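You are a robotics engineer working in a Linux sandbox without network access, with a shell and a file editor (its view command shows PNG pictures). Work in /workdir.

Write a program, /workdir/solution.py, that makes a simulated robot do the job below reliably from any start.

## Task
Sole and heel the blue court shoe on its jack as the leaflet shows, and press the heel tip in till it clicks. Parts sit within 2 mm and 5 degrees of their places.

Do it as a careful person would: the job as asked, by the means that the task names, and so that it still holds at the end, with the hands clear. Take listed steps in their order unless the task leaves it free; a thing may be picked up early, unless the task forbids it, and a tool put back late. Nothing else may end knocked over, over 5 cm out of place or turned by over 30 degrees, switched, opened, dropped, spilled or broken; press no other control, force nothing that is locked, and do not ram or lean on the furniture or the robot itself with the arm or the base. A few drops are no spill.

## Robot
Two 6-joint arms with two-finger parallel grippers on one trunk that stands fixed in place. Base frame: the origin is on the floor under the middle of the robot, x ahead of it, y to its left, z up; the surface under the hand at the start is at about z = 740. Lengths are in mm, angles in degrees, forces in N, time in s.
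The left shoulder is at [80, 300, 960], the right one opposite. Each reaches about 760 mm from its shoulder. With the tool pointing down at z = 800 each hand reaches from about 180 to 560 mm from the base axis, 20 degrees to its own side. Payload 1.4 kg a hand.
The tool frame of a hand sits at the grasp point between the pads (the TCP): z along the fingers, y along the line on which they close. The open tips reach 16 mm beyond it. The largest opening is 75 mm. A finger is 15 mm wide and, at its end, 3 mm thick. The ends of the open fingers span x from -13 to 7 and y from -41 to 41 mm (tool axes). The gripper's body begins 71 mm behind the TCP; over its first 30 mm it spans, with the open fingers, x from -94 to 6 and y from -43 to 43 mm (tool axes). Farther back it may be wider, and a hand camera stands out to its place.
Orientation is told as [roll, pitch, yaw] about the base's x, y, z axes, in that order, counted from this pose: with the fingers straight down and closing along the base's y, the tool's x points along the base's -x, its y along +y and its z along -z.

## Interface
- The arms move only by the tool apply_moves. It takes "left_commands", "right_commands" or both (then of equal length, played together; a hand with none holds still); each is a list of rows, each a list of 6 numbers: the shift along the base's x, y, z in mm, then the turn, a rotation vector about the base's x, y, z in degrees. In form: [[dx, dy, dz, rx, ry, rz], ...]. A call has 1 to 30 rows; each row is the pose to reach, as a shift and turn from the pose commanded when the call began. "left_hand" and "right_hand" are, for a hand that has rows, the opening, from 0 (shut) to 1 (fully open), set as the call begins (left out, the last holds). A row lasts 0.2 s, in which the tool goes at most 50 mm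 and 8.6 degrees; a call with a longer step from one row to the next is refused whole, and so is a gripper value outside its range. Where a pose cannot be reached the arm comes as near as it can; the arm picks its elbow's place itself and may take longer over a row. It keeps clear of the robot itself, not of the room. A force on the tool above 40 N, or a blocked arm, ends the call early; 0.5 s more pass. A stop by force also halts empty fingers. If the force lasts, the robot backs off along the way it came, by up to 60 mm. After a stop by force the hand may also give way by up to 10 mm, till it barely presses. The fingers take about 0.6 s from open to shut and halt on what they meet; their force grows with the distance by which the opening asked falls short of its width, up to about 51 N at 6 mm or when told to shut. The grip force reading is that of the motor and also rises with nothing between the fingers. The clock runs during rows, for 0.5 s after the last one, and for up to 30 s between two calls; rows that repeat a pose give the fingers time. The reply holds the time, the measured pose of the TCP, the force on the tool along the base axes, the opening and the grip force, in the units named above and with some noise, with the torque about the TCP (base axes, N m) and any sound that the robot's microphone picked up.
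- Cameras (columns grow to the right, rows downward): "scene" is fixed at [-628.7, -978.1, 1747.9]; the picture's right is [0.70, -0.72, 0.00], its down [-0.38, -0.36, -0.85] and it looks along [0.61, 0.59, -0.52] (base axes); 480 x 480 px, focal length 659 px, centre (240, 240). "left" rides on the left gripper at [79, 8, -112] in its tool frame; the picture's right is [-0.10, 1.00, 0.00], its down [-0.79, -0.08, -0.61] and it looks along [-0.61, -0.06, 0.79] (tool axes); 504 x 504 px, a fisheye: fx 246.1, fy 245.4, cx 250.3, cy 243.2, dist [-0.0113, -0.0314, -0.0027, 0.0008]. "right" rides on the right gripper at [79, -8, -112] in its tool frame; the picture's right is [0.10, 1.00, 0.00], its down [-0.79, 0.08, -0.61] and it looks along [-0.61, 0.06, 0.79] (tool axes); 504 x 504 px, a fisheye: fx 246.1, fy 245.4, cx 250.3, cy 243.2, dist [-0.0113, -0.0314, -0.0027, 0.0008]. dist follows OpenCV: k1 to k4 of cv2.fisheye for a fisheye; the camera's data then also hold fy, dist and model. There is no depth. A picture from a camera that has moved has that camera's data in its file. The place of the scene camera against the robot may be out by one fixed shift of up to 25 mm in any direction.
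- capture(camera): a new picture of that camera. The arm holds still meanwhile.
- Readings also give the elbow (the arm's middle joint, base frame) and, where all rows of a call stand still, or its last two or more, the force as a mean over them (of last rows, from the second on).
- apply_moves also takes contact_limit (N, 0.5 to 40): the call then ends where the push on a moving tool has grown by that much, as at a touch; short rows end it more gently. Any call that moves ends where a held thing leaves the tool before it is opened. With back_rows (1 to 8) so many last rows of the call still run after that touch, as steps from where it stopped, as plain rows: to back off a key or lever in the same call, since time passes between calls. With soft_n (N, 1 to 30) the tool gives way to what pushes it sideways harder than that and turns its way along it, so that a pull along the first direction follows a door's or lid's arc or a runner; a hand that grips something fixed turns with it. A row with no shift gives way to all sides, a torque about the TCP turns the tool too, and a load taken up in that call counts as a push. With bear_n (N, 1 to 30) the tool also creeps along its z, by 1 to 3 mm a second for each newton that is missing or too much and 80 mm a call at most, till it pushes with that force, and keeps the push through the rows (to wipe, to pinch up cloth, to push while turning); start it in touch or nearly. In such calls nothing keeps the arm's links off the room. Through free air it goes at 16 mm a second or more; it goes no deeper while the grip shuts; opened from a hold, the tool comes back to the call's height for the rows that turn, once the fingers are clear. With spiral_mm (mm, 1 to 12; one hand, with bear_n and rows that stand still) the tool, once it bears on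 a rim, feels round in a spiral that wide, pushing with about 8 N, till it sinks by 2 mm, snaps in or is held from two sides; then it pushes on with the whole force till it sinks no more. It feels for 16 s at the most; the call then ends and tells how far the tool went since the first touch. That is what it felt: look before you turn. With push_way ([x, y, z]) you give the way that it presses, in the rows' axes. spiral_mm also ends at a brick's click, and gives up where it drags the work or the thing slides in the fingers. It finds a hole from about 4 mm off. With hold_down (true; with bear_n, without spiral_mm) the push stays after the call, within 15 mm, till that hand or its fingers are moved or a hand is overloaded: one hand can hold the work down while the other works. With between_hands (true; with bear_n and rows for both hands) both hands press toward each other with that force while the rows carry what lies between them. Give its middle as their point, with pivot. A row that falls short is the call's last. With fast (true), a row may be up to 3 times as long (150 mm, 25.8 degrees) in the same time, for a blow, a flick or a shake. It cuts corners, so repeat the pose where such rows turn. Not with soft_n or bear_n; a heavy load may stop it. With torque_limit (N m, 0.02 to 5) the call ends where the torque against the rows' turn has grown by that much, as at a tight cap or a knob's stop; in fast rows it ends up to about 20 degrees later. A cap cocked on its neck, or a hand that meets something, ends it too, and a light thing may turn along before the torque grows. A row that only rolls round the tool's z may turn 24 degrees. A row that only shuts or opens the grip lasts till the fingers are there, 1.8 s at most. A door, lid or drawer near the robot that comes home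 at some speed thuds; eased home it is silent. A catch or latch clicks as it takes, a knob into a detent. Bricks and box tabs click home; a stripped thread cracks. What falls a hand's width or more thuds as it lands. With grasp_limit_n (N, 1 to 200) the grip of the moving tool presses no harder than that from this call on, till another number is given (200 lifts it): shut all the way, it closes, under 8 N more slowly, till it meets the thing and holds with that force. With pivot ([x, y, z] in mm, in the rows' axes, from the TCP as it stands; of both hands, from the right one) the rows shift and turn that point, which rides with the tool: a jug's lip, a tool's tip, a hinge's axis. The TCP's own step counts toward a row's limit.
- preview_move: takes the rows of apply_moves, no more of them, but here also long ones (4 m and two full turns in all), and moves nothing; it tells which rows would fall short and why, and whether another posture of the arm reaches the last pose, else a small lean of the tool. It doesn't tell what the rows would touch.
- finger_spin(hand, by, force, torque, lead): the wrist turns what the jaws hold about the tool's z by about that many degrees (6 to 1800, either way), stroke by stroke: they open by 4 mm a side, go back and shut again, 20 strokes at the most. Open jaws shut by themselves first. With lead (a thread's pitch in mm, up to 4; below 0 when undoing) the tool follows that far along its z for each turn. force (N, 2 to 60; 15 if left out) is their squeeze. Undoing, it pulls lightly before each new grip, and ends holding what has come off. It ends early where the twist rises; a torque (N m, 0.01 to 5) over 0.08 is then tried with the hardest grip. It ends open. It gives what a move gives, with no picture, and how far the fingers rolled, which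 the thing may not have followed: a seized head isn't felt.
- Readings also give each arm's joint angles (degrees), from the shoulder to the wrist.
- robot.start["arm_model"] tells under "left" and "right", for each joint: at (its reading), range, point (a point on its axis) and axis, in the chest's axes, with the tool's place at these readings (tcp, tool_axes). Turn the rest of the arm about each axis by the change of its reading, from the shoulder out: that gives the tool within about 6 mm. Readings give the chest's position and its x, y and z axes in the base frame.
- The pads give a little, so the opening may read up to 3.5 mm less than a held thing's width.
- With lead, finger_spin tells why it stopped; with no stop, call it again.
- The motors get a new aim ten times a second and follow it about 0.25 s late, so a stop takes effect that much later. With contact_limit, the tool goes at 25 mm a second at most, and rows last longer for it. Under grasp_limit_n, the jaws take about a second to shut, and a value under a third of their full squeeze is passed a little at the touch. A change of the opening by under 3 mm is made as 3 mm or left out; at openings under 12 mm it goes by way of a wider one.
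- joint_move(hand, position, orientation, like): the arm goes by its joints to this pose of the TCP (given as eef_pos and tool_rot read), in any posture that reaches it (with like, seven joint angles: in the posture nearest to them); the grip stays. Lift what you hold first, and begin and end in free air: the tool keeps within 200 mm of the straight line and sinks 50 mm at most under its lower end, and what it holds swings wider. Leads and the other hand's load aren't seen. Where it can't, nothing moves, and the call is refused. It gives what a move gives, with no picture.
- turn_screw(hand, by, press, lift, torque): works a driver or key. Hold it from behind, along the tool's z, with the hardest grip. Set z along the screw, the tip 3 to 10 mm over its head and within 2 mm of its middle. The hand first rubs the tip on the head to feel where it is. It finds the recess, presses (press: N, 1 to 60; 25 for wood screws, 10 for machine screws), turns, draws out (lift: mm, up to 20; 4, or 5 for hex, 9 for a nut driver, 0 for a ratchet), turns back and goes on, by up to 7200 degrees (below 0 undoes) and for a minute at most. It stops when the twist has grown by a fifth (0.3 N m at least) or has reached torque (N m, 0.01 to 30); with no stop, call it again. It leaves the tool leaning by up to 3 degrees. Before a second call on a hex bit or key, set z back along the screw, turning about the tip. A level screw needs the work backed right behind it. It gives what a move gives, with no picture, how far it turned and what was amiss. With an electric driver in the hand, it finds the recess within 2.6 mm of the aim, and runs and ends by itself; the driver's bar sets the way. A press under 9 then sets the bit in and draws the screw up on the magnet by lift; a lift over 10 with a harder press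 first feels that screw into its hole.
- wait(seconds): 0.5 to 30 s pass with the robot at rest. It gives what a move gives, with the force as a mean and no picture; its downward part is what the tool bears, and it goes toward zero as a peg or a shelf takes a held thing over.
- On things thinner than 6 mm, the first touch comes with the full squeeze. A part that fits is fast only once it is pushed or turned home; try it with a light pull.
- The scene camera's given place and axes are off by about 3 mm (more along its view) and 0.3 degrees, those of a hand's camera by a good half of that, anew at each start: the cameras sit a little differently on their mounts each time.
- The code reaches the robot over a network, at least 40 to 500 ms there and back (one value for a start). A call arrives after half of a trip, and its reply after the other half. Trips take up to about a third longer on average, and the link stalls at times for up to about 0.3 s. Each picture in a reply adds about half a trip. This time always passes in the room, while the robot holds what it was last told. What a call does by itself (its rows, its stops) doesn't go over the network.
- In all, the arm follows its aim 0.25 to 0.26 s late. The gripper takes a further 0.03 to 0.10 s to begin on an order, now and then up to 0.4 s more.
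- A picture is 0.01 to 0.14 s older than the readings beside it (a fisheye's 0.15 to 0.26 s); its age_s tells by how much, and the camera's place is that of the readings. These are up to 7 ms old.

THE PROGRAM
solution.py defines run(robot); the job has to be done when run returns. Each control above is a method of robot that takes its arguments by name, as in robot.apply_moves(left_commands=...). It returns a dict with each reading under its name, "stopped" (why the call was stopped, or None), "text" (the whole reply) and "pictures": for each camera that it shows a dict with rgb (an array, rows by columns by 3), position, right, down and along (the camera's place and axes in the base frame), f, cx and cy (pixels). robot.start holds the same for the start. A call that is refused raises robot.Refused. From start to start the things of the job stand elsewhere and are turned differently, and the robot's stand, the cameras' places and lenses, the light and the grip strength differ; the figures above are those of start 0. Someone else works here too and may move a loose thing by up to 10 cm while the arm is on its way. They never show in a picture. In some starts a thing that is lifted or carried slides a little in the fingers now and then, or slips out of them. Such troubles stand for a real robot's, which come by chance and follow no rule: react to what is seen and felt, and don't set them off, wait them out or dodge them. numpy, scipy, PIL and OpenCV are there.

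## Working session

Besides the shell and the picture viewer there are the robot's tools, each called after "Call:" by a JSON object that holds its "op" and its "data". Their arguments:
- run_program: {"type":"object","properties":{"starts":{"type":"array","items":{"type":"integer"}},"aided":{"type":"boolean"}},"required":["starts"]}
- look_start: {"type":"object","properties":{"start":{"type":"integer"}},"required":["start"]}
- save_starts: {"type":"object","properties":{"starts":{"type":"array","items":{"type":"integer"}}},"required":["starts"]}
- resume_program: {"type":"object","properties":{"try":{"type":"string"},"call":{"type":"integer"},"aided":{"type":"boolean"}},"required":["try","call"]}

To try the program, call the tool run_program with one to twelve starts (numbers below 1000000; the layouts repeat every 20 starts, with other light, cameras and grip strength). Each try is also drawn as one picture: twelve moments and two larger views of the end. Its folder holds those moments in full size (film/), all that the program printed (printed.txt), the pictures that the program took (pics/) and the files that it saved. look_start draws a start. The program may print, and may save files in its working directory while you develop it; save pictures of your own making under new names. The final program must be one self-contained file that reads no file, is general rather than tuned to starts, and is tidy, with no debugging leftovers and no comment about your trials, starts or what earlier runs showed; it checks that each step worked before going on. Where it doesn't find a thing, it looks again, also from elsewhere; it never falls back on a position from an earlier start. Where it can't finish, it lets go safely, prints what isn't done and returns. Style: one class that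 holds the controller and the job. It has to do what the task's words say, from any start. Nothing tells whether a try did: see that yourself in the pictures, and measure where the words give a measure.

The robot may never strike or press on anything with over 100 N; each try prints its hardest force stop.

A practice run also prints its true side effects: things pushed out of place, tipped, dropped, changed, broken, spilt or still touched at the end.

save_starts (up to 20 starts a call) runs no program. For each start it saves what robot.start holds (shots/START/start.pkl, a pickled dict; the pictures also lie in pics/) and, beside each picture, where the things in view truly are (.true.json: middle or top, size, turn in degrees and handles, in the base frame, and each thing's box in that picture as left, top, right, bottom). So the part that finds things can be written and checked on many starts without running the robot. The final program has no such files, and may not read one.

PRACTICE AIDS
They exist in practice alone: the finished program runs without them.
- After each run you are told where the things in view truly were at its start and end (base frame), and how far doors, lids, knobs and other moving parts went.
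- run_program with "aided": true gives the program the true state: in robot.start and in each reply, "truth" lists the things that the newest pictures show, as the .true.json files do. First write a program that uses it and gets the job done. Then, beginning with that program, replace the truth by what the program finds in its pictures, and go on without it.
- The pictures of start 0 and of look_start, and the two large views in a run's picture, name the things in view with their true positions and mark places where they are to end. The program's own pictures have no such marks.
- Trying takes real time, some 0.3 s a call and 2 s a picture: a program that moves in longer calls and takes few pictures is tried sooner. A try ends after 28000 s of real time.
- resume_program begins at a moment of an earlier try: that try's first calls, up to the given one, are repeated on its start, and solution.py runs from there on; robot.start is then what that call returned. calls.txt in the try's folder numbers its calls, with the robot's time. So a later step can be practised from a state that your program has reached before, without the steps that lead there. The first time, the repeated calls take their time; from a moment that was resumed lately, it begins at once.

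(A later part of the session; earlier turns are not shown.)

```bash
cd /workdir && cat src/e_a_state.py src/a_geometry.py
```

```text
# ---------------------------------------------------------------- the controller and the job

ARM_ERRORS = np.array([  # what the readings do not show, as mean and spread; six numbers to a row
    [np.zeros(6), np.array([2, 2, 2, 2, 2, 2]) * DEG],  # the joints' zero points
    [np.array([0, .05, .07, .3, 1, 0]) * DEG, np.array([0, .05, .07, .3, .5, .3]) * DEG],  # their give under load
    [np.array([-.15, 0, 0, 0, 0, 0]) * DEG, np.array([.08, .05, .05, .05, .05, .05]) * DEG],  # their play
    [np.zeros(6), np.array([.07, .05, .06, .1, .12, .12]) * DEG],  # what changes from move to move
    [np.zeros(6), spread(4, .5)],  # the shoulder's place
    [np.zeros(6), spread(1.5, .2)]])  # the camera's seat
HOMES = {  # where to look first, against the shoe: middle and reach, and whether the thing lies about square
    'sole': ((-95, 140, -62), (80, 70), True), 'shank': ((-65, 210, -64), (80, 70), True),
    'cork': ((-160, -105, -85), (60, 60), True), 'tread': ((-30, -105, -85), (60, 60), True),
    'plate': ((-95, -195, -85), (60, 60), True), 'holder': ((-170, -195, -88), (60, 60), True),
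    'heel': ((-80, -200, -84), (170, 130), False), 'tip': ((-80, -200, -92), (170, 130), False)}
SUPPORTS = {  # heights of a part's origin when it lies level on its stand, the board or the bench
    'shank': (760,), 'sole': (757.5,), 'cork': (718.3, 708.6, 700.6), 'tread': (712.1, 702.1, 694.1), 'heel': (741.5, 733.5),
    'plate': (719.7, 709.7, 701.7), 'tip': (722.2,), 'holder': (722.2,)}
STANDS = {  # where the middle of each stand lies from those of the things on it
    'board': {'cork': (68, -40, 0), 'tread': (-62, -39, 0), 'plate': (1, 48, 0), 'holder': (78, 48, 0)},
    'rest': {'sole': (0, 24, 0), 'shank': (-40, -55, 0)}}
BOARD_SPOTS = ((-3, 40, 0), (74, -44, 0))
FRICTION = np.array([.15, 1, .45, .2, .25, .3]) * DEG  # how far a joint's aim must lead it to start it
DRAG = np.array([.15, .65, .45, .2, .25, .3]) * DEG  # and how far it stops short
STIFFNESS = np.array([80, 80, 80, 10, 10, 10]) * 1000


class Cobbler:
    """Keeps a joint estimate of the arms' errors and the things' poses, and does the job with it."""

    def __init__(self, robot):
        self.robot, self.reply = robot, robot.start
        self.random = np.random.default_rng(0)
        self.q = {hand: read_joints(hand, robot.start) for hand in SIDE}
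        self.aim = dict(self.q)
        self.lag, self.bias = ({hand: np.zeros(6) for hand in SIDE} for _ in range(2))
        self.trust = dict.fromkeys(SIDE, 0)
        self.opening = dict.fromkeys(SIDE, 75.)
        self.fixtures = {'bench': frame([450, 0, TABLE]), 'anything': frame([430, 0, 900]), 'trunk': np.eye(4),
                         'leaflet': frame([490, 0, TABLE]) @ turn(Y, 31)}
        self.poses, self.holder_of, self.homes, self.views, self.done = {}, {}, {}, [], []
        self.lens, self.width, self.clicked = prepare(robot.start['pictures']['left']), 0, False
        self.slots = {'left': np.arange(36), 'right': np.arange(36, 72)}
        self.slots.update({name: 72 + 6 * i + np.arange(6) for i, name in enumerate(MESH)})
        self.state, spreads = (np.r_[np.tile(ARM_ERRORS[:, k].ravel(), 2), np.zeros(6 * len(MESH))] for k in (0, 1))
        self.doubt = np.diag(spreads ** 2)

    # ------------------------------------------------------------ the estimate

    def errors(self, hand, q):
        """How far the joints lie from these readings, the loads on them and the shoulder's true pose."""
        zero, give, play, wobble, stand, _ = self.state[self.slots[hand]].reshape(6, 6)
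        load, shoulder = gravity_torques(*arm_chain(hand, q)), frame([60, 300 * SIDE[hand], 960])
        return zero + give * load + play * self.lag[hand] + wobble, load, shoulder @ screw(stand) @ inverse(shoulder)

    def tool(self, hand):
        """The true tool pose, and how its twist in the base frame depends on the state."""
        error, load, base = self.errors(hand, self.q[hand])
        T, points, axes = arm_chain(hand, self.q[hand] + error)
        joints, slope = joint_twists(points, axes), np.zeros((6, len(self.state)))
        slope[:, self.slots[hand][:30]] = np.c_[joints, joints * load, joints * self.lag[hand], joints, adjoint(frame(points[0]))]
        return base @ T, slope

    def eye(self, hand):
        T, slope = self.tool(hand)
        seat = self.slots[hand][30:]
        T = T @ CAMERA[hand] @ screw(self.state[seat])
        slope[:, seat] = adjoint(T)
        return T, slope

    def locate(self, name):
        if name in SIDE:
            return self.tool(name)
        T, slope = self.tool(self.holder_of[name]) if name in self.holder_of else (np.eye(4), np.zeros((6, len(self.state))))
        T = T @ self.poses[name]
        slope[:, self.slots[name]] = adjoint(T)
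        return T, slope

    def pose(self, name):
        return self.locate(name)[0]

    def middle(self, name):
        return carry(self.pose(name), MESH[name].middle)

    def relation(self, origin, name):
        """A thing's pose in a frame (given with its slope), and the slope of its own twist."""
        T, slope = self.locate(name)
        return inverse(origin[0]) @ T, adjoint(inverse(T)) @ (slope - origin[1])

    def absorb(self, relation, pose, curvature, pull=np.zeros(6)):
        """Kalman update with a measurement of a relative pose."""
        total = np.zeros(len(self.state))
        for _ in range(3):
            T, slope = relation()
            gain = self.doubt @ slope.T @ np.linalg.inv(np.eye(6) + curvature @ slope @ self.doubt @ slope.T)
            step = gain @ (pull + curvature @ (twist_of(inverse(T) @ pose) + slope @ total)) - total
            total += step
            self.state[:72] += step[:72]
            for name in self.poses:
                self.poses[name] = self.poses[name] @ screw(step[self.slots[name]])
        self.doubt -= gain @ curvature @ slope @ self.doubt
        self.doubt = (self.doubt + self.doubt.T) / 2

    def loosen(self, name, shift, degrees):
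        """Allow for a thing having moved by about so much along and about its own axes."""
        self.doubt[np.ix_(self.slots[name], self.slots[name])] += doubt_about(name, np.eye(4), shift, degrees)

    def put(self, name, pose, doubt):
        i = self.slots[name]
        self.poses[name] = pose
        self.holder_of.pop(name, None)
        self.doubt[i] = self.doubt[:, i] = 0
        self.doubt[np.ix_(i, i)] = doubt

    def hand_over(self, name, hand):
        """From now on the thing rides with this hand, or (None) with the bench."""
        origin = self.tool(hand) if hand else (np.eye(4), 0)
        self.poses[name], slope = self.relation(origin, name)
        self.holder_of.pop(name, None)
        if hand:
            self.holder_of[name] = hand
        change = np.eye(len(self.state))
        change[self.slots[name]] = slope
        self.doubt = change @ self.doubt @ change.T

    def expect(self, name, pose, shift, degrees, origin=None):
        """Take in that a thing lies about so, in the base frame or in that of another thing."""
        self.absorb(lambda: self.relation(self.locate(origin) if origin else (np.eye(4), 0), name), pose,
                    np.linalg.inv(doubt_about(name, pose, shift, degrees)))

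    def note(self, reply):
        """Take in the readings after a move."""
        self.reply = reply
        self.clicked |= 'click' in reply['text']
        for hand in SIDE:
            q, wobble = read_joints(hand, reply), self.slots[hand][18:24]
            way = np.abs(q - self.q[hand]).max()
            kept = np.exp(-way / .3) * (.8 if way > .06 * DEG else 1)
            self.q[hand], self.opening[hand] = q, reply[hand + '_opening']
            self.lag[hand] = np.tanh(2 * (self.aim[hand] - q) / FRICTION)
            self.state[wobble] *= kept
            self.doubt[wobble] *= kept
            self.doubt[:, wobble] *= kept
            self.doubt[wobble, wobble] += (1 - kept ** 2) * ARM_ERRORS[3, 1] ** 2
        for name in self.holder_of:
            self.loosen(name, .08, .15)

    # ------------------------------------------------------------ seeing

    def stage(self, view, hand, tool=None):
        """Tell a view where its camera is (or would be, at that tool pose) and what may stand in its way."""
        tools = {h: tool if h == hand and tool is not None else self.pose(h) for h in SIDE}
        view.pose = tools[hand] @ CAMERA[hand] @ screw(self.state[self.slots[hand][30:]])
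        to_eye = inverse(view.pose)
        view.solids = {name: carry(to_eye @ self.pose(name), MESH[name].triangles) for name in self.poses}
        view.solids.update({h: carry(to_eye @ tools[h], finger_mesh(self.opening[h]).triangles) for h in SIDE})
        if 'shoe' in self.poses:
            corners = carry(to_eye @ self.fixtures['leaflet'], [(0, -215, 0), (0, 215, 0), (0, 215, 310), (0, -215, 310)])
            view.solids['leaflet'] = corners[[(0, 1, 2), (0, 2, 3)], :]
        centres, radii = arm_balls(OTHER[hand], self.true_joints(OTHER[hand]), hand_balls(OTHER[hand]))
        view.balls = np.c_[carry(to_eye, centres), radii]

    def observe(self, view, hand, name, loose=False):
        """Fit a thing where it is expected in a new picture, or near there if it is loose. A poor fit is not used."""
        T, slope = self.relation(self.eye(hand), name)
        pose, floor = view.pose @ T, doubt_about(name, np.eye(4), .12, 25 / size_of(name))
        depth = carry(T, MESH[name].middle) @ T[:3, :3] * .5 / size_of(name)
        floor[:3, :3] += np.outer(depth, depth)
        doubt = slope @ self.doubt @ slope.T + floor
        fit = search(view, name, pose, doubt, self.random, 2)
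        if loose and fit.points > 12 and self.holder_of.get(name, hand) == hand:
            for shift, degrees in ((1, 2), (3, 7)):
                if fit.quality < .88:
                    again = search(view, name, pose, doubt + doubt_about(name, np.eye(4), shift, degrees), self.random, 2)
                    if again.quality > max(.55, fit.quality + .09) and again.points > .7 * fit.points:
                        fit = again
                        self.loosen(name, shift, degrees)
        fit.good = fit.points > 12 and fit.quality > .5
        if fit.good:
            self.trust_fit(view, hand, name, fit, floor)
        return fit

    def trust_fit(self, view, hand, name, fit, floor):
        soften = np.linalg.inv(np.eye(6) + fit.curvature @ floor)
        self.absorb(lambda: self.relation(self.eye(hand), name), inverse(view.pose) @ fit.pose, soften @ fit.curvature, soften @ fit.pull)
        self.stage(view, hand)

    def observe_fingers(self, view, hand):
        """Learn how the camera sits from where it shows its own fingers."""
        self.stage(view, hand)
        T, slope = self.relation(self.eye(hand), hand)
        fit = refine([view], hand, finger_mesh(self.opening[hand]), view.pose @ T, slope @ self.doubt @ slope.T, (4, 3, 2, 1.5, 1))
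        if fit.quality > .5:
            self.trust_fit(view, hand, hand, fit, np.diag(spread(.25, .2) ** 2))

    def judge(self, views, name, pose):
        """Fit a guess to the pictures, and mark it down as far as it sinks into the bench or another thing."""
        fit = weigh(views, name, pose)
        points = carry(fit.pose, MESH[name].points)
        gaps = {other: box_distance(other, self.pose(other), np.r_[[carry(fit.pose, core_of(name))], points])
                for other in self.poses if other != name}
        sunk = -min([points[:, 2].min() - TABLE] + [gap.min() + 2 for gap in gaps.values()])
        fit.score -= .02 * max(0, sunk - 3) + .3 * any(gap[0] < 0 for other, gap in gaps.items() if other in PARTS)
        fit.rank = (fit.score - .35) * fit.points ** .4
        return fit

    def identify(self, name, spots, square=False, hints=()):
        """The best fit of a thing near one of these spots, each given with the pictures that show it best."""
        guesses = [(score - .02 * k, pose, views[:4]) for spot, views in spots for k, (score, pose) in
                   enumerate(anneal(views[:3], name, spot, trial_turns(name, square, self.random), self.random)[:4])]
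        guesses = sorted(guesses, key=lambda guess: -guess[0])[:3 if square else 6]
        fits = [self.judge(views, name, pose) for _, pose, views in guesses] + [self.judge(spots[0][1], name, T) for T in hints]
        best = max(fits, key=lambda fit: fit.rank, default=None)
        if best and not square:
            for changes in (look_alikes(name), [screw(spread(1, 6) * self.random.normal(size=6)) for _ in range(3)]):
                best = max([best] + [self.judge(best.views, name, best.pose @ T) for T in changes], key=lambda fit: fit.rank)
        return best

    def detect(self, views, name, middle, reach, square=False):
        """The best fit of a thing anywhere round this middle, on the bench or on the shoe."""
        for view, other in product(views, set(self.poses) - set(self.holder_of)):
            view.solids[other] = carry(inverse(view.pose) @ self.poses[other], MESH[other].triangles)
        x, y = (np.arange(-r, r + 1, 3.) for r in reach)
        grid = middle + np.stack(np.broadcast_arrays(x[:, None], y, 0), -1)
        if 'shoe' in self.poses:
            along, across, _ = carry(inverse(self.pose('shoe')), grid.reshape(-1, 3)).T.reshape(3, len(x), -1)
            over = (np.abs(across) < 42) & (np.abs(along + 92) < 122)
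            grid[over, 2] = SEAT_HEIGHT + 16 + arch(along[over])
        free = grid[..., 0] > 0
        for other in set(self.poses) - {name, 'shoe', *self.done}:
            free &= box_distance(other, self.pose(other), grid) > 5
        return self.identify(name, blobs(views, name, grid, free), square)

    def true_joints(self, hand):
        return arm_joints(hand, self.pose(hand))
from functools import partial
from itertools import product
from types import SimpleNamespace as Record

import cv2
import numpy as np
from scipy.spatial.transform import Rotation

DEG = np.pi / 180
X, Y, Z = np.eye(3)


# ---------------------------------------------------------------- rigid poses (4 x 4, also in stacks)

def unit(v):
    return v / (np.linalg.norm(v, axis=-1, keepdims=True) + 1e-12)


def skew(v):
    return np.cross(np.eye(3), np.asarray(v, float)[..., None, :])


def frame(position=(0, 0, 0), axes=np.eye(3)):
    position, axes = np.asarray(position, float), np.asarray(axes, float)
    T = np.zeros(np.broadcast_shapes(position.shape[:-1], axes.shape[:-2]) + (4, 4))
    T[..., :3, :3], T[..., :3, 3], T[..., 3, 3] = axes, position, 1
    return T


def turn(axis, degrees):
    a, K = np.asarray(degrees, float)[..., None, None] * DEG, skew(axis)
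    return frame(axes=np.eye(3) + np.sin(a) * K + (1 - np.cos(a)) * K @ K)


def inverse(T):
    R = np.swapaxes(T[..., :3, :3], -1, -2)
    return frame(-(R @ T[..., :3, 3:])[..., 0], R)


def carry(T, points):
    points = np.asarray(points, float)
    moved = np.atleast_2d(points) @ np.swapaxes(T[..., :3, :3], -1, -2) + T[..., None, :3, 3]
    return moved[..., 0, :] if points.ndim == 1 else moved


def screw(twist):
    """The pose that a twist (shift, then rotation vector) leads to."""
    K, a = skew(twist[3:]), np.linalg.norm(twist[3:]) + 1e-9
    b, c = .5 * np.sinc(a / 2 / np.pi) ** 2, 1 / 6 - a * a / 120
    return frame((np.eye(3) + b * K + c * K @ K) @ twist[:3], np.eye(3) + np.sinc(a / np.pi) * K + b * K @ K)


def adjoint(T):
    R = T[:3, :3]
    return np.block([[R, skew(T[:3, 3]) @ R], [np.zeros((3, 3)), R]])


def rotation_vector(T):
    return Rotation.from_matrix(T[..., :3, :3]).as_rotvec() / DEG


def twist_of(T):
    return np.r_[T[:3, 3], rotation_vector(T) * DEG]


def tilt(T):
    return np.arccos(np.clip(T[..., 2, 2], -1, 1)) / DEG


def heading(T):
    return np.arctan2(T[..., 1, 0] - T[..., 0, 1], T[..., 0, 0] + T[..., 1, 1]) / DEG


def spread(shift, degrees):
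    return np.r_[np.broadcast_to(shift, 3), np.broadcast_to(degrees, 3) * DEG]


# ---------------------------------------------------------------- the arms

SIDE = {'left': 1, 'right': -1}
OTHER = {'left': 'right', 'right': 'left'}
DOWN = turn(Y, 180)
LINKS = np.array([20, 264, 252.24, 74])
ELBOW_BEND = 13.76 * DEG
FLANGE = np.array([44, 0, 166.3])
JOINT_LOW = np.array([-100, -60, 30, -85, -82, -114]) * DEG
JOINT_HIGH = np.array([100, 112, 165, 86, 82, 114]) * DEG


def arm_chain(hand, q):
    """Tool pose, a point on each joint's axis and the axes, for joint angles q."""
    q1, q2, q3, q4, q5, q6 = np.moveaxis(q, -1, 0)
    swing = turn(Z, q1 / DEG)
    out, across = swing[..., :3, 0], swing[..., :3, 1]
    points = [np.array([60, 300 * SIDE[hand], 960]) + 0 * out]
    for length, a in zip(LINKS, (np.pi / 2 + 0 * q1, q2, q2 + q3 - ELBOW_BEND, q2 + q3 + q4)):
        points.append(points[-1] + length * (np.sin(a)[..., None] * out + np.cos(a)[..., None] * Z))
    wrist = swing @ turn(Y, (q2 + q3 + q4) / DEG - 180)
    T = wrist @ turn(X, -q5 / DEG) @ turn(Z, -q6 / DEG) @ DOWN
    T[..., :3, 3] = points[-1] + T[..., :3, :3] @ FLANGE
    axes = [Z + 0 * out, across, across, across, -wrist[..., :3, 0], T[..., :3, 2]]
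    return T, np.stack(points + points[-1:], -2), np.stack(axes, -2)


def arm_joints(hand, T):
    """Joint angles for tool poses; a pose out of reach gets a straight elbow."""
    w = T[..., :3, 3] - T[..., :3, :3] @ FLANGE - [60, 300 * SIDE[hand], 960]
    q1 = np.arctan2(w[..., 1], w[..., 0])
    M = turn(Z, -q1 / DEG) @ T @ DOWN
    pitch = np.arctan2(M[..., 0, 2], M[..., 2, 2]) + np.pi
    r = np.hypot(w[..., 0], w[..., 1]) - LINKS[0] - LINKS[3] * np.sin(pitch)
    z = w[..., 2] - LINKS[3] * np.cos(pitch)
    a, b = LINKS[1:3]
    bend = np.arccos(np.clip((r * r + z * z - a * a - b * b) / (2 * a * b), -1, 1))
    q2 = np.arctan2(r, z) - np.arctan2(b * np.sin(bend), a + b * np.cos(bend))
    q3 = bend + ELBOW_BEND
    q5, q6 = np.arcsin(np.clip(M[..., 1, 2], -1, 1)), np.arctan2(-M[..., 1, 0], M[..., 1, 1])
    return np.stack([q1, q2, q3, pitch - q2 - q3, q5, q6], -1)


def joint_room(q):
    return np.minimum(q - JOINT_LOW, JOINT_HIGH - q).min(-1) / DEG


def joint_twists(points, axes):
    return np.c_[np.cross(points, axes), axes].T


def gravity_torques(T, points, axes):
    masses = ((points[1:3].mean(0), 1.4, 1), (points[2:4].mean(0), 1, 2), (points[4], .5, 3),
              (carry(T, [-44, 0, -110]), 1, 5))
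    return sum((np.cross(c - points, -9.81e-3 * m * Z) * axes).sum(1) * (np.arange(6) <= k) for c, m, k in masses)


def read_joints(hand, reply):
    """Joint angles that agree best with both the joint and the position readings."""
    s = -SIDE[hand]
    q = (np.delete(reply[hand + '_joint angles'], 2) - [0, 0, 0, 0, 90, 0]) * [s, 1, 1, 1, s, s] * DEG
    T, points, axes = arm_chain(hand, q)
    J = np.cross(axes, T[:3, 3] - points).T
    return q + J.T @ np.linalg.solve(J @ J.T + 5000 * np.eye(3), reply[hand + '_eef_pos'] - T[:3, 3])
```

```bash
cd /workdir && cat src/b_b_shapes.py src/d_a_space.py src/d_b_grips.py src/e_d_plan.py
```

```text
FACES = {'shank': (0, 2.5), 'cork': (0, 2.5), 'sole': (2.5, 6.5), 'tread': (6.5, 10), 'heel': (6.5, 38.3),
         'plate': (38.3, 41.3), 'tip': (41.8, 49.7)}  # under and upper side; the first four lie on the arch
PARTS = list(FACES)
PLAIN, BOLD, MARK = range(3)
FINGER = np.array([  # z, near x, far x, then y of the four corners beyond half the opening
    (-58, 7.2, -67.9, 3.2, 25.7, 20, 4.2), (-11.4, 6, -29.6, .7, 7.6, 7, .8), (15.3, 6.2, -5.4, 0, 2.7, 2.6, -.1)])


def arch(x):
    return np.interp(x, ARCH[:2], [ARCH[2], 0.])


def ring(outline, z, arched=False):
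    if not arched:
        return np.c_[outline, np.full(len(outline), z)]
    corners = []
    for a, b in zip(outline, np.roll(outline, -1, 0)):
        bends = sorted((x for x in ARCH[:2] if (a[0] - x) * (b[0] - x) < 0), key=lambda x: abs(x - a[0]))
        corners += [a] + [a + (b - a) * (x - a[0]) / (b[0] - a[0]) for x in bends]
    return np.c_[corners, z + arch(np.array(corners)[:, 0])]


def circle(x, y, radius):
    a = np.arange(12) * 30 * DEG
    return np.c_[x + radius * np.cos(a), y + radius * np.sin(a)]


def rectangle(a, b):
    return np.array([(a, b), (-a, b), (-a, -b), (a, -b)], float)


def dee(front, middle, back, half, front_half, power, inset=0):
    a, front, back, half, front_half = np.arange(-90, 91, 15) * DEG, front + inset, back - inset, half - inset, front_half - inset
    curve = np.c_[middle + (back - middle) * np.abs(np.cos(a)) ** power, half * np.sign(a) * np.abs(np.sin(a)) ** power]
    return np.r_[[(front, -front_half)], curve, [(front, front_half)]]


def upward(corners):
    step = np.roll(corners, -1, 0) - corners
    return unit(Z - X * (step[:, 2] / (step[:, 0] + 1e-9))[:, None])


def solid(rings, weights, kind=BOLD):
    """Edges (ends, normals of both faces, weight, kind) and triangles of a body through rings, bottom first."""
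    a = np.array(rings)
    b, n = np.roll(a, -1, 1), a.shape[1]
    sides = unit(np.cross(b[:-1] + b[1:] - a[:-1] - a[1:], a[1:] + b[1:] - a[:-1] - b[:-1]))
    faces = np.r_[[-upward(a[0])], sides, [upward(a[-1])]]
    edges = [np.c_[a[k], b[k], faces[k], faces[k + 1], [(w, kind)] * n] for k, w in enumerate(weights)]
    edges += [np.c_[a[k], a[k + 1], np.roll(s, 1, 0), s, [(weights[k + 1], kind)] * n] for k, s in enumerate(sides)]
    quads = [(a[k], b[k], b[k + 1], a[k + 1]) for k in range(len(sides))]
    for k in (0, -1):
        spine = a[k, :, 1].mean() * Y
        quads.append((a[k], b[k], b[k] * [1, 0, 1] + spine, a[k] * [1, 0, 1] + spine))
    return np.vstack(edges), np.vstack([np.stack([q[0], q[k], q[k + 1]], 1) for q in quads for k in (1, 2)])


def marking(corners, weight=1., side=1):
    """A line on a face that looks up (side 1) or down (side -1); counter-clockwise round what counts as the thing."""
    normal, corners = side * upward(corners[::side]), corners[::side]
    return np.c_[corners, np.roll(corners, -1, 0), normal, normal, [(weight, MARK)] * len(corners)], np.zeros((0, 3, 3))


def mesh(pieces):
    """Points along the edges of these pieces, and the triangles that hide what is behind them."""
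    edges, triangles = (np.vstack(x) for x in zip(*pieces))
    edges = edges[edges[:, 12] > 0]
    length = np.linalg.norm(edges[:, 3:6] - edges[:, :3], axis=1)
    count = np.maximum(1, np.round(length / 1.71)).astype(int)
    i = np.repeat(np.arange(len(edges)), count)
    share = (np.arange(len(i)) - (np.cumsum(count) - count)[i] + .5) / count[i]
    start, end, first, second, (weight, kind) = *edges[i, :12].reshape(-1, 4, 3).swapaxes(0, 1), edges[i, 12:].T
    along, points = unit(end - start), start + (end - start) * share[:, None]
    area = np.linalg.norm(np.cross(triangles[:, 1] - triangles[:, 0], triangles[:, 2] - triangles[:, 0]), axis=1)
    return Record(points=points, along=along, normals=np.array([first, second]), weight=weight, kind=kind,
                  outward=np.where((kind == MARK)[:, None], np.cross(along, first), first + second),
                  sharp=((first * second).sum(1) < .8) | (kind == MARK), length=(length / count)[i],
                  triangles=triangles[area > .05], middle=(points.min(0) + points.max(0)) / 2)


def holes(name, outlines, arched):
    return [marking(ring(outline, z, arched)[::-1], 1.5, side)
            for outline in outlines for z, side in zip(FACES[name], (-1, 1))]


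def shape(name):
    slot, eyes = rectangle(*HOLES[1:]), [circle(x, y, HOLES[0]) for x, y, _ in PINS]
    flat = {'shank': (SHANK, [eyes[2], slot]), 'cork': (CORK, eyes[:2]), 'sole': (SOLE, eyes + [slot]),
            'tread': (TREAD, eyes[:2]), 'plate': (dee(*HEEL[-1]), [slot])}
    if name in flat:
        (border, cuts), arched, sides = flat[name], name != 'plate', 1 if name == 'sole' else .3
        rings = [ring(border, z, arched) for z in FACES[name]]
        faces = [marking(corners, 1 - sides, side) for corners, side in zip(rings, (-1, 1))]
        return mesh([solid(rings, (sides, sides))] + faces + holes(name, cuts, arched))
    if name == 'heel':
        rings = [ring(dee(*section), z) for section, z in zip(HEEL, np.linspace(*FACES[name], len(HEEL)))]
        return mesh([solid(rings, [1] * len(rings))] + holes(name, [slot], False))
    if name == 'tip':
        (radius, length, point), (z, top) = TIP_PIN, FACES[name]
        pin = [ring(circle(0, 0, r), z - depth) for r, depth in ((.6, length), (radius, length - point), (radius, 0))]
        rings = [ring(dee(*HEEL[-1], inset), h) for inset, h in ((0, z), (0, top - TIP_BEVEL), (TIP_BEVEL, top))]
        return mesh([solid(rings, (1, 1, 1)), solid(pin, (1, 2, 2), PLAIN)])
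    if name == 'holder':
        z = FACES['tip'][0]
        return mesh([solid([ring(rectangle(*HOLDER[:2]), h) for h in (z - HOLDER[2], z)], (.3, 1)),
                     marking(ring(circle(0, 0, HOLDER[3]), z)[::-1], 2)])
    a, b, top_a, top_b, chamfer, top, bore = POST
    post = [ring(rectangle(a, b), 0.), ring(rectangle(a, b), chamfer), ring(rectangle(top_a, top_b), top)]
    pins = [solid([ring(circle(x, y, r), z) for r, z in ((PIN[0], arch(x)), (PIN[0], end - PIN[2]), (PIN[1], end))],
                  (.3, 1, 1), PLAIN) for x, y, end in PINS]
    rim = solid([ring(UPPER, z, True) for z in (RIM[0] - 2, RIM[0])], (0, .5), PLAIN)[0]
    last = solid([ring(UPPER, z, True) for z in (-50, 0)], (0, 0))[1]
    return mesh(pins + [solid(post, (.3, 1, 1), PLAIN), marking(ring(circle(0, 0, bore), top)[::-1], 1.5),
                        marking(ring(INSOLE, 0, True)), (rim, last)])


def finger_rings(opening, side):
    z, near, far, *y = FINGER.T
    rings = np.stack([np.c_[x, side * (w + opening / 2), z] for x, w in zip((near, near, far, far), y)], 1)
    return rings if side > 0 else rings[:, ::-1]


def finger_mesh(opening):
    return mesh([solid(finger_rings(opening, side), (1, 1, 1)) for side in (1, -1)])


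def core_of(name):
    """The middle of a thing, the tip's pin not counted."""
    return np.r_[MESH[name].middle[:2], np.mean(FACES[name])] if name == 'tip' else MESH[name].middle


def size_of(name):
    return np.ptp(MESH[name].points[:, 0])


MESH = {name: shape(name) for name in PARTS + ['shoe', 'holder']}


# ---------------------------------------------------------------- room taken up by the things and the hands

TABLE = 740
SEAT_HEIGHT = 844
BOXES = {  # x, y and z ranges in each thing's frame; for BENT things z counts from the arch
    'shoe': [(-214, -95, -43, 46, -45, 2.5), (-95, 28, -33, 31, -120, 2.5), (-205, -95, -26, 26, -150, 0),
             (-7, 7, -5, 5, 0, 42), (-185, -93, -6, 6, 0, 11)],
    'shank': [(-118, 13, -13, 12, 0, 2.5)],
    'cork': [(-198, -128, -27, 31, 39.5, 42)],
    'sole': [(-211, -95, -40, 43, 2.5, 6.5), (-95, 27, -32, 29, 2.5, 6.5)],
    'tread': [(-203, -130, -28, 32, 46, 49.5)],
    'heel': [(-30, 26, -28, 28, 6.5, 14), (-26, 22, -23, 23, 14, 24), (-22, 18, -19, 19, 24, 38.3)],
    'plate': [(-18, 17, -17.5, 17.5, 38.3, 41.3)],
    'tip': [(-18, 17, -17.5, 17.5, 41.8, 49.6), (-2, 2, -2, 2, 30, 42)],
    'holder': [(-11, 11, -11, 11, 25.8, 41.8)],
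    'board': [(-120, 120, -78, 78, -20, 0), (-95, -41, 22, 58, 0, 10), (35, 89, 22, 58, 0, 10), (-15, 13, -59, -37, 0, 10)],
    'rest': [(-120, 120, -70, 70, -20, 0), (-110, -5, -70, 70, 0, 48)],
    'leaflet': [(0, 150, -700, 700, -50, 315)],
    'trunk': [(-200, 180, -480, 480, 790, 856), (-200, 125, -480, 480, 0, 1020)],
    'bench': [(-900, 900, -900, 900, -99, 0), (-400, 400, 340, 900, 0, 45), (-400, 400, -900, -430, 0, 35)],
    'anything': [(-220, 220, -380, 380, -200, 0)]}
BENT = ('shoe', 'shank', 'sole')
FLOORS = ('bench', 'board', 'rest')
REACH = 16.1  # of the fingertips beyond the TCP
CAMERA = {hand: frame([79, 7.65 * s, -112.3], np.array([[-.0975 * s, .9952, 0], [-.7872, -.0771 * s, -.6118],
                                                        [-.6089, -.0597 * s, .791]]).T) for hand, s in SIDE.items()}


def box_distance(name, T, points):
    p = carry(inverse(T), points.reshape(-1, 3))
    if name in BENT:
        p[:, 2] -= arch(p[:, 0])
    nearest = np.full(len(p), np.inf)
    for box in np.reshape(BOXES[name], (-1, 3, 2)):
        d = np.maximum(box[:, 0] - p, p - box[:, 1])
        nearest = np.minimum(nearest, np.linalg.norm(np.maximum(d, 0), axis=1) + np.minimum(d.max(1), 0))
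    return nearest.reshape(points.shape[:-1])


def finger_points(opening, count=3):
    """Points along the edges of both fingers, for one opening or many."""
    rings = np.concatenate([finger_rings(0, side) for side in (1, -1)], 1)
    rings[2, :, 2] = REACH
    edges = np.r_[np.linspace(rings[0], rings[1], count)[:-1], np.linspace(rings[1], rings[2], count)]
    return (edges + np.multiply.outer(opening, np.repeat([Y, -Y], 4, 0) / 2)[..., None, :, :]).reshape(np.shape(opening) + (-1, 3))


def finger_distance(points, opening):
    """About how far points in the tool's frame lie from its fingers."""
    x, y, z = np.moveaxis(points, -1, 0)
    far, thick = (np.interp(z, FINGER[:, 0], FINGER[:, k]) for k in (2, 4))
    return np.max([z - REACH, x - 7, (far - x) * .75, opening / 2 - np.abs(y), np.abs(y) - opening / 2 - thick], 0)


def hand_balls(hand):
    body = [(x, y, -82, 17) for x in (-82, -44, -6) for y in (-31, 0, 31)]
    camera = [(*corner, 1) for corner in carry(CAMERA[hand], list(product((-10, 10), (-10, 10), (-21, -1))))]
    return np.array(body + camera + [(-44, 0, -120, 38), (86, 8.5 * SIDE[hand], -121.5, 11), (20, 0, -121, 9), (50, 0, -121, 9)])


def arm_balls(hand, q, riding):
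    """Balls (centres, radii) that fill the arm at joint angles q, with those that ride on the tool."""
    T, points, _ = arm_chain(hand, q)
    forearm = [points[..., 2, :] + t * (points[..., 3, :] - points[..., 2, :]) for t in (0, .3, .55, .8, 1)]
    centres = np.concatenate([carry(T, riding[:, :3]), np.stack(forearm + [points[..., 4, :]], -2)], -2)
    return centres, np.r_[riding[:, 3], 55, 50, 45, 45, 45, 42]


def ball_distance(points, centres, radii):
    squares = (points ** 2).sum(-1)[..., None] - 2 * points @ centres.T + (centres ** 2).sum(-1)
    return (np.sqrt(np.maximum(squares, 0)) - radii).min(-1)


def arm_gap(first, second):
    """The distance between two arms, each given by its balls."""
    return (ball_distance(first[0], *second) - first[1]).min(-1)


# ---------------------------------------------------------------- ways to hold the parts

ROUND = ((-7, 0, 0), (0, 90, 2))
GRIPS = {  # how far the fingertips reach past the near face and the leeway in that; x, heading and cost of edges to grip
    'shank': (4.5, 1.5, ((-25, 0, 0), (-55, 6.5, 1), (-70, 2.5, 1), (-90, -3.4, 3))), 'cork': (5, 1.6, ((-149, -3, 0), (-172, -4, 8))),
    'sole': (6.3, 1.7, ((-73, 1, 1), (-64, 2.5, 0), (-52, 6, 0), (-20, 0, 4))), 'tread': (3.7, 1, ((-154, -3, 0), (-177, -5, 8))),
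    'heel': (9, 2.5, ROUND), 'plate': (3.4, .8, ROUND), 'tip': (5.5, 1.3, ROUND)}
GUIDES = {  # the points of a part that must meet the post or the pins, and the lifts at which they do
    'shank': ([(0, 0), PINS[2, :2]], (41.8, 8.7)), 'cork': (PINS[:2, :2], (11.3,)),
    'sole': ([(0, 0), PINS[0, :2]], (39.3, 8.8)), 'tread': (PINS[:2, :2], (4.8,)), 'heel': ([(-12, 0), (12, 0)], (35.3,)),
    'plate': ([(-12, 0), (12, 0)], (3.5,)), 'tip': ([(-8, 0), (8, 0)], (12,))}


def pointing(lean, band):
    """A tool pose that leans so, with the lowest band of its fingers centred on the origin and reaching down to it."""
    corners, usual = np.array([(6, 0, -11.4), (6.2, 0, REACH), (-5.4, 0, REACH), (-29.6, 0, -11.4)]), np.clip(lean, -45, 90)
    T = turn(Y, -usual) @ DOWN
    x, _, z = carry(T, np.linspace(corners[:-1], corners[1:], 60).reshape(-1, 3)).T
    low = x[z < z.min() + band]
    return turn(Y, usual - lean) @ frame([-(low.min() + low.max()) / 2, 0, -z.min()]) @ T


def grips_of(name):
    """Tool poses in a part's frame that pinch it by its edges, with the width between the fingers and a cost."""
    (depth, _, places), body, grips = GRIPS[name], hand_balls('left'), []
    leans = np.r_[-85:-45:10, -45:20:5, 20:65:2.5, 65:91:5, 100:131:10]
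    for (x, edges, cost), under, flip, lean in product(places, (0, 1), (0, 180), leans):
        slope = np.arctan2(arch(x - 1) - arch(x + 1), 2) / DEG
        site = frame([x, 0, FACES[name][1 - under] + arch(x)]) @ turn(Y, slope) @ turn(Z, edges + flip) @ turn(X, 180 * under)
        T = site @ frame(-depth * Z) @ pointing(lean, 2.5)
        u, v, w = carry(inverse(T), MESH[name].points).T
        across = v[(w < REACH) & (u < 6.2) & (u > -5.4 - .88 * (REACH - w))]
        if np.ptp(across) < 64 and (box_distance(name, np.eye(4), carry(T, body[:, :3])) > body[:, 3] + 4).all():
            grips.append((T @ frame(Y * (across.min() + across.max()) / 2), np.ptp(across), cost + ((lean - 5) / 25) ** 2))
    return Record(**dict(zip(('poses', 'widths', 'costs'), map(np.array, zip(*grips)))))


def rise(T):
    """The steepest way up in the plane of the fingers."""
    return unit(Z - T[..., 2, 1, None] * T[..., :3, 1])


def guide_points(name):
    points = ring(np.array(GUIDES[name][0], float), FACES[name][0] - TIP_PIN[1] * (name == 'tip'))
    return points + np.outer(arch(points[:, 0]), Z)


HOLDS = {name: grips_of(name) for name in PARTS}

    # ------------------------------------------------------------ choosing hands and grips

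    def finger_gaps(self, name, pose, grips):
        """For grips on a part at this pose, how far the open fingers stay from the floors and from other things."""
        points, others = carry(pose @ grips.poses, finger_points(grips.widths + 11)), set(BOXES) - {name, *FLOORS}
        middle = MESH[name].middle
        if np.linalg.norm(carry(pose, middle) - carry(self.pose('shoe'), middle)) < 15:
            others -= {'shoe', *self.done}
        return self.distance(points, FLOORS).min(-1), self.distance(points, others).min(-1)

    def grip_costs(self, hand, name, grips, pose, lift, slack=0):
        """What it costs to hold a part by each grip at this pose and above it; infinite where the hand cannot."""
        T = pose @ grips.poses
        q = arm_joints(hand, np.array([T, frame(lift * rise(T)) @ T]))
        room, costs = self.room(hand, q).min(0), np.full(len(T), np.inf)
        i = np.flatnonzero((room > 2.5 - slack) & (rise(T)[:, 2] > .6) & (T[:, 2, 2] < 0))
        if len(i):
            body = self.free_space(*arm_balls(hand, q[:, i], hand_balls(hand))).min(0)
            floor, other = self.finger_gaps(name, pose, Record(poses=grips.poses[i], widths=grips.widths[i]))
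            wants = (2 - room[i] / 6, 2 - body / 9, 2 - other / 2, np.minimum(2, 1 - floor / 2), 2 - q[0, i, 2] / .55, 4 * T[i, 2, 1])
            possible = (body > 5 - slack) & (other > .5 - slack) & (floor > 2 - GRIPS[name][0] - slack)
            costs[i] = np.where(possible, sum(np.maximum(0, want) ** 2 for want in wants[:-1]) + wants[-1] ** 2, np.inf)
        return costs

    def stops(self, name):
        """Places to put a part down for a new grip: the thing that it then sits on (None: a stand) and its pose there."""
        spins = turn(Z, np.arange(0, 360, 30))
        if name == 'tip':
            return [('holder', spin) for spin in spins if 'holder' in self.poses]
        points, poses = MESH[name].points, [self.homes[name]] if name in self.homes else []
        if name not in BENT:
            level = frame([*-MESH[name].middle[:2], -points[:, 2].min()])
            free = [self.fixtures['board'] @ frame(spot) @ spin @ level for spot in BOARD_SPOTS for spin in spins]
            poses += [T for T in free if self.distance(carry(T, points[::5]) + 5 * Z, set(BOXES) - {name}).min() > 4]
        return [(None, T) for T in poses]

    def targets(self, name):
        """Where a part can be brought, each with the cost of going on from there: first its place, then the stops."""
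        grips = HOLDS[name]
        place = Record(base='shoe', seat=np.eye(4), pose=self.pose('shoe'), lift=GUIDES[name][1][0] + 15, cost=0)
        final = {hand: grips.costs + self.grip_costs(hand, name, grips, place.pose, place.lift) for hand in SIDE}
        targets = [place]
        for base, seat in self.stops(name):
            pose = self.pose(base) @ seat if base else seat
            cost = 12 + min((final[hand] + self.grip_costs(hand, name, grips, pose, 45)).min() for hand in SIDE)
            targets += [Record(base=base, seat=seat, pose=pose, lift=40, cost=cost)] if np.isfinite(cost) else []
        return targets

    def onward(self, hand, name, grips, targets, slack=0):
        """The cost of getting a part to the shoe, for each target and each grip."""
        return np.array([target.cost + self.grip_costs(hand, name, grips, target.pose, target.lift, slack) for target in targets])

    def meeting(self, name, giver, grip, width, onward):
        """How the other hand can best take over a part that is held so: the cost, the part's pose and the new grip."""
        taker, grips, draw, n = OTHER[giver], HOLDS[name], self.random.uniform, 5000
        theirs = inverse(grip) @ grips.poses @ frame(np.outer([0, -12, -25], Z))[:, None]
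        apart = np.minimum(finger_distance(carry(theirs, finger_points(grips.widths + 5, 9)), width + 5),
                           finger_distance(carry(inverse(theirs), finger_points(width + 5, 9)), grips.widths[:, None] + 5)).min((0, 2))
        costs = np.where(apart > 4, 15 + onward + grips.costs + np.maximum(0, 2 - apart / 5) ** 2, np.inf)
        chosen = np.argsort(costs)[:16]
        over = self.pose('shoe')[:3, 3] * [1, .3, 0]
        T = (frame(over + draw([-190, -150, 830], [-40, 150, 1040], (n, 3))) @ turn(Z, draw(-180, 180, n))
             @ turn(Y, draw(-130, 60, n)) @ turn(X, draw(-12, 12, n)) @ DOWN)
        backs = frame(np.outer([0, -50], Z))
        room = self.room(taker, arm_joints(taker, T[:, None] @ backs)).min(1)
        good = np.flatnonzero(room > 5)
        good = good[self.free_space(*self.arm(taker, T[good])) > 25]
        poses = T[good, None] @ inverse(grips.poses[chosen])
        room = np.minimum(room[good, None], self.room(giver, arm_joints(giver, (poses @ grip)[..., None, :, :] @ backs)).min(-1))
        total = np.where(room > 5, costs[chosen] + np.maximum(0, 2.5 - room / 10) ** 2 + (T[good, None, 2, 3] - 830) / 100, np.inf)
        for i, j in np.transpose(np.unravel_index(np.argsort(total, None)[:200], total.shape)):
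            if np.isfinite(total[i, j]):
                tools = {taker: T[good[i]], giver: poses[i, j] @ grip}
                bodies = {hand: arm_balls(hand, arm_joints(hand, tools[hand]), hand_balls(hand)) for hand in SIDE}
                if (min(arm_gap(self.arm(hand, tools[hand]), bodies[OTHER[hand]]) for hand in SIDE) > 14
                        and self.free_space(*self.arm(giver, tools[giver] @ backs)).min() > 25):
                    return total[i, j], poses[i, j], chosen[j]
        return np.inf, None, None

    def choose_pick(self, name):
        """The hand and the number of the grip with which a lying part gets to the shoe most easily."""
        grips, targets = HOLDS[name], self.targets(name)
        now = {hand: grips.costs + self.grip_costs(hand, name, grips, self.pose(name), 45) for hand in SIDE}
        later = {hand: self.onward(hand, name, grips, targets).min(0) for hand in SIDE}
        options = [((now[hand] + later[hand]).min(), hand, (now[hand] + later[hand]).argmin()) for hand in SIDE]
        if min(options)[0] > 40:
            for hand in SIDE:
                order = np.argsort(now[hand])[:np.isfinite(now[hand]).sum()]
                for k in [order[n * (n + 1) // 2] for n in range(11) if n * (n + 1) // 2 < len(order)]:
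                    cost = self.meeting(name, hand, grips.poses[k], grips.widths[k], later[OTHER[hand]])[0]
                    options.append((now[hand][k] + min(cost, 150), hand, k))
        cost, hand, k = min(options)
        if np.isinf(cost):
            raise RuntimeError('no hand can take the %s' % name)
        return hand, k
```

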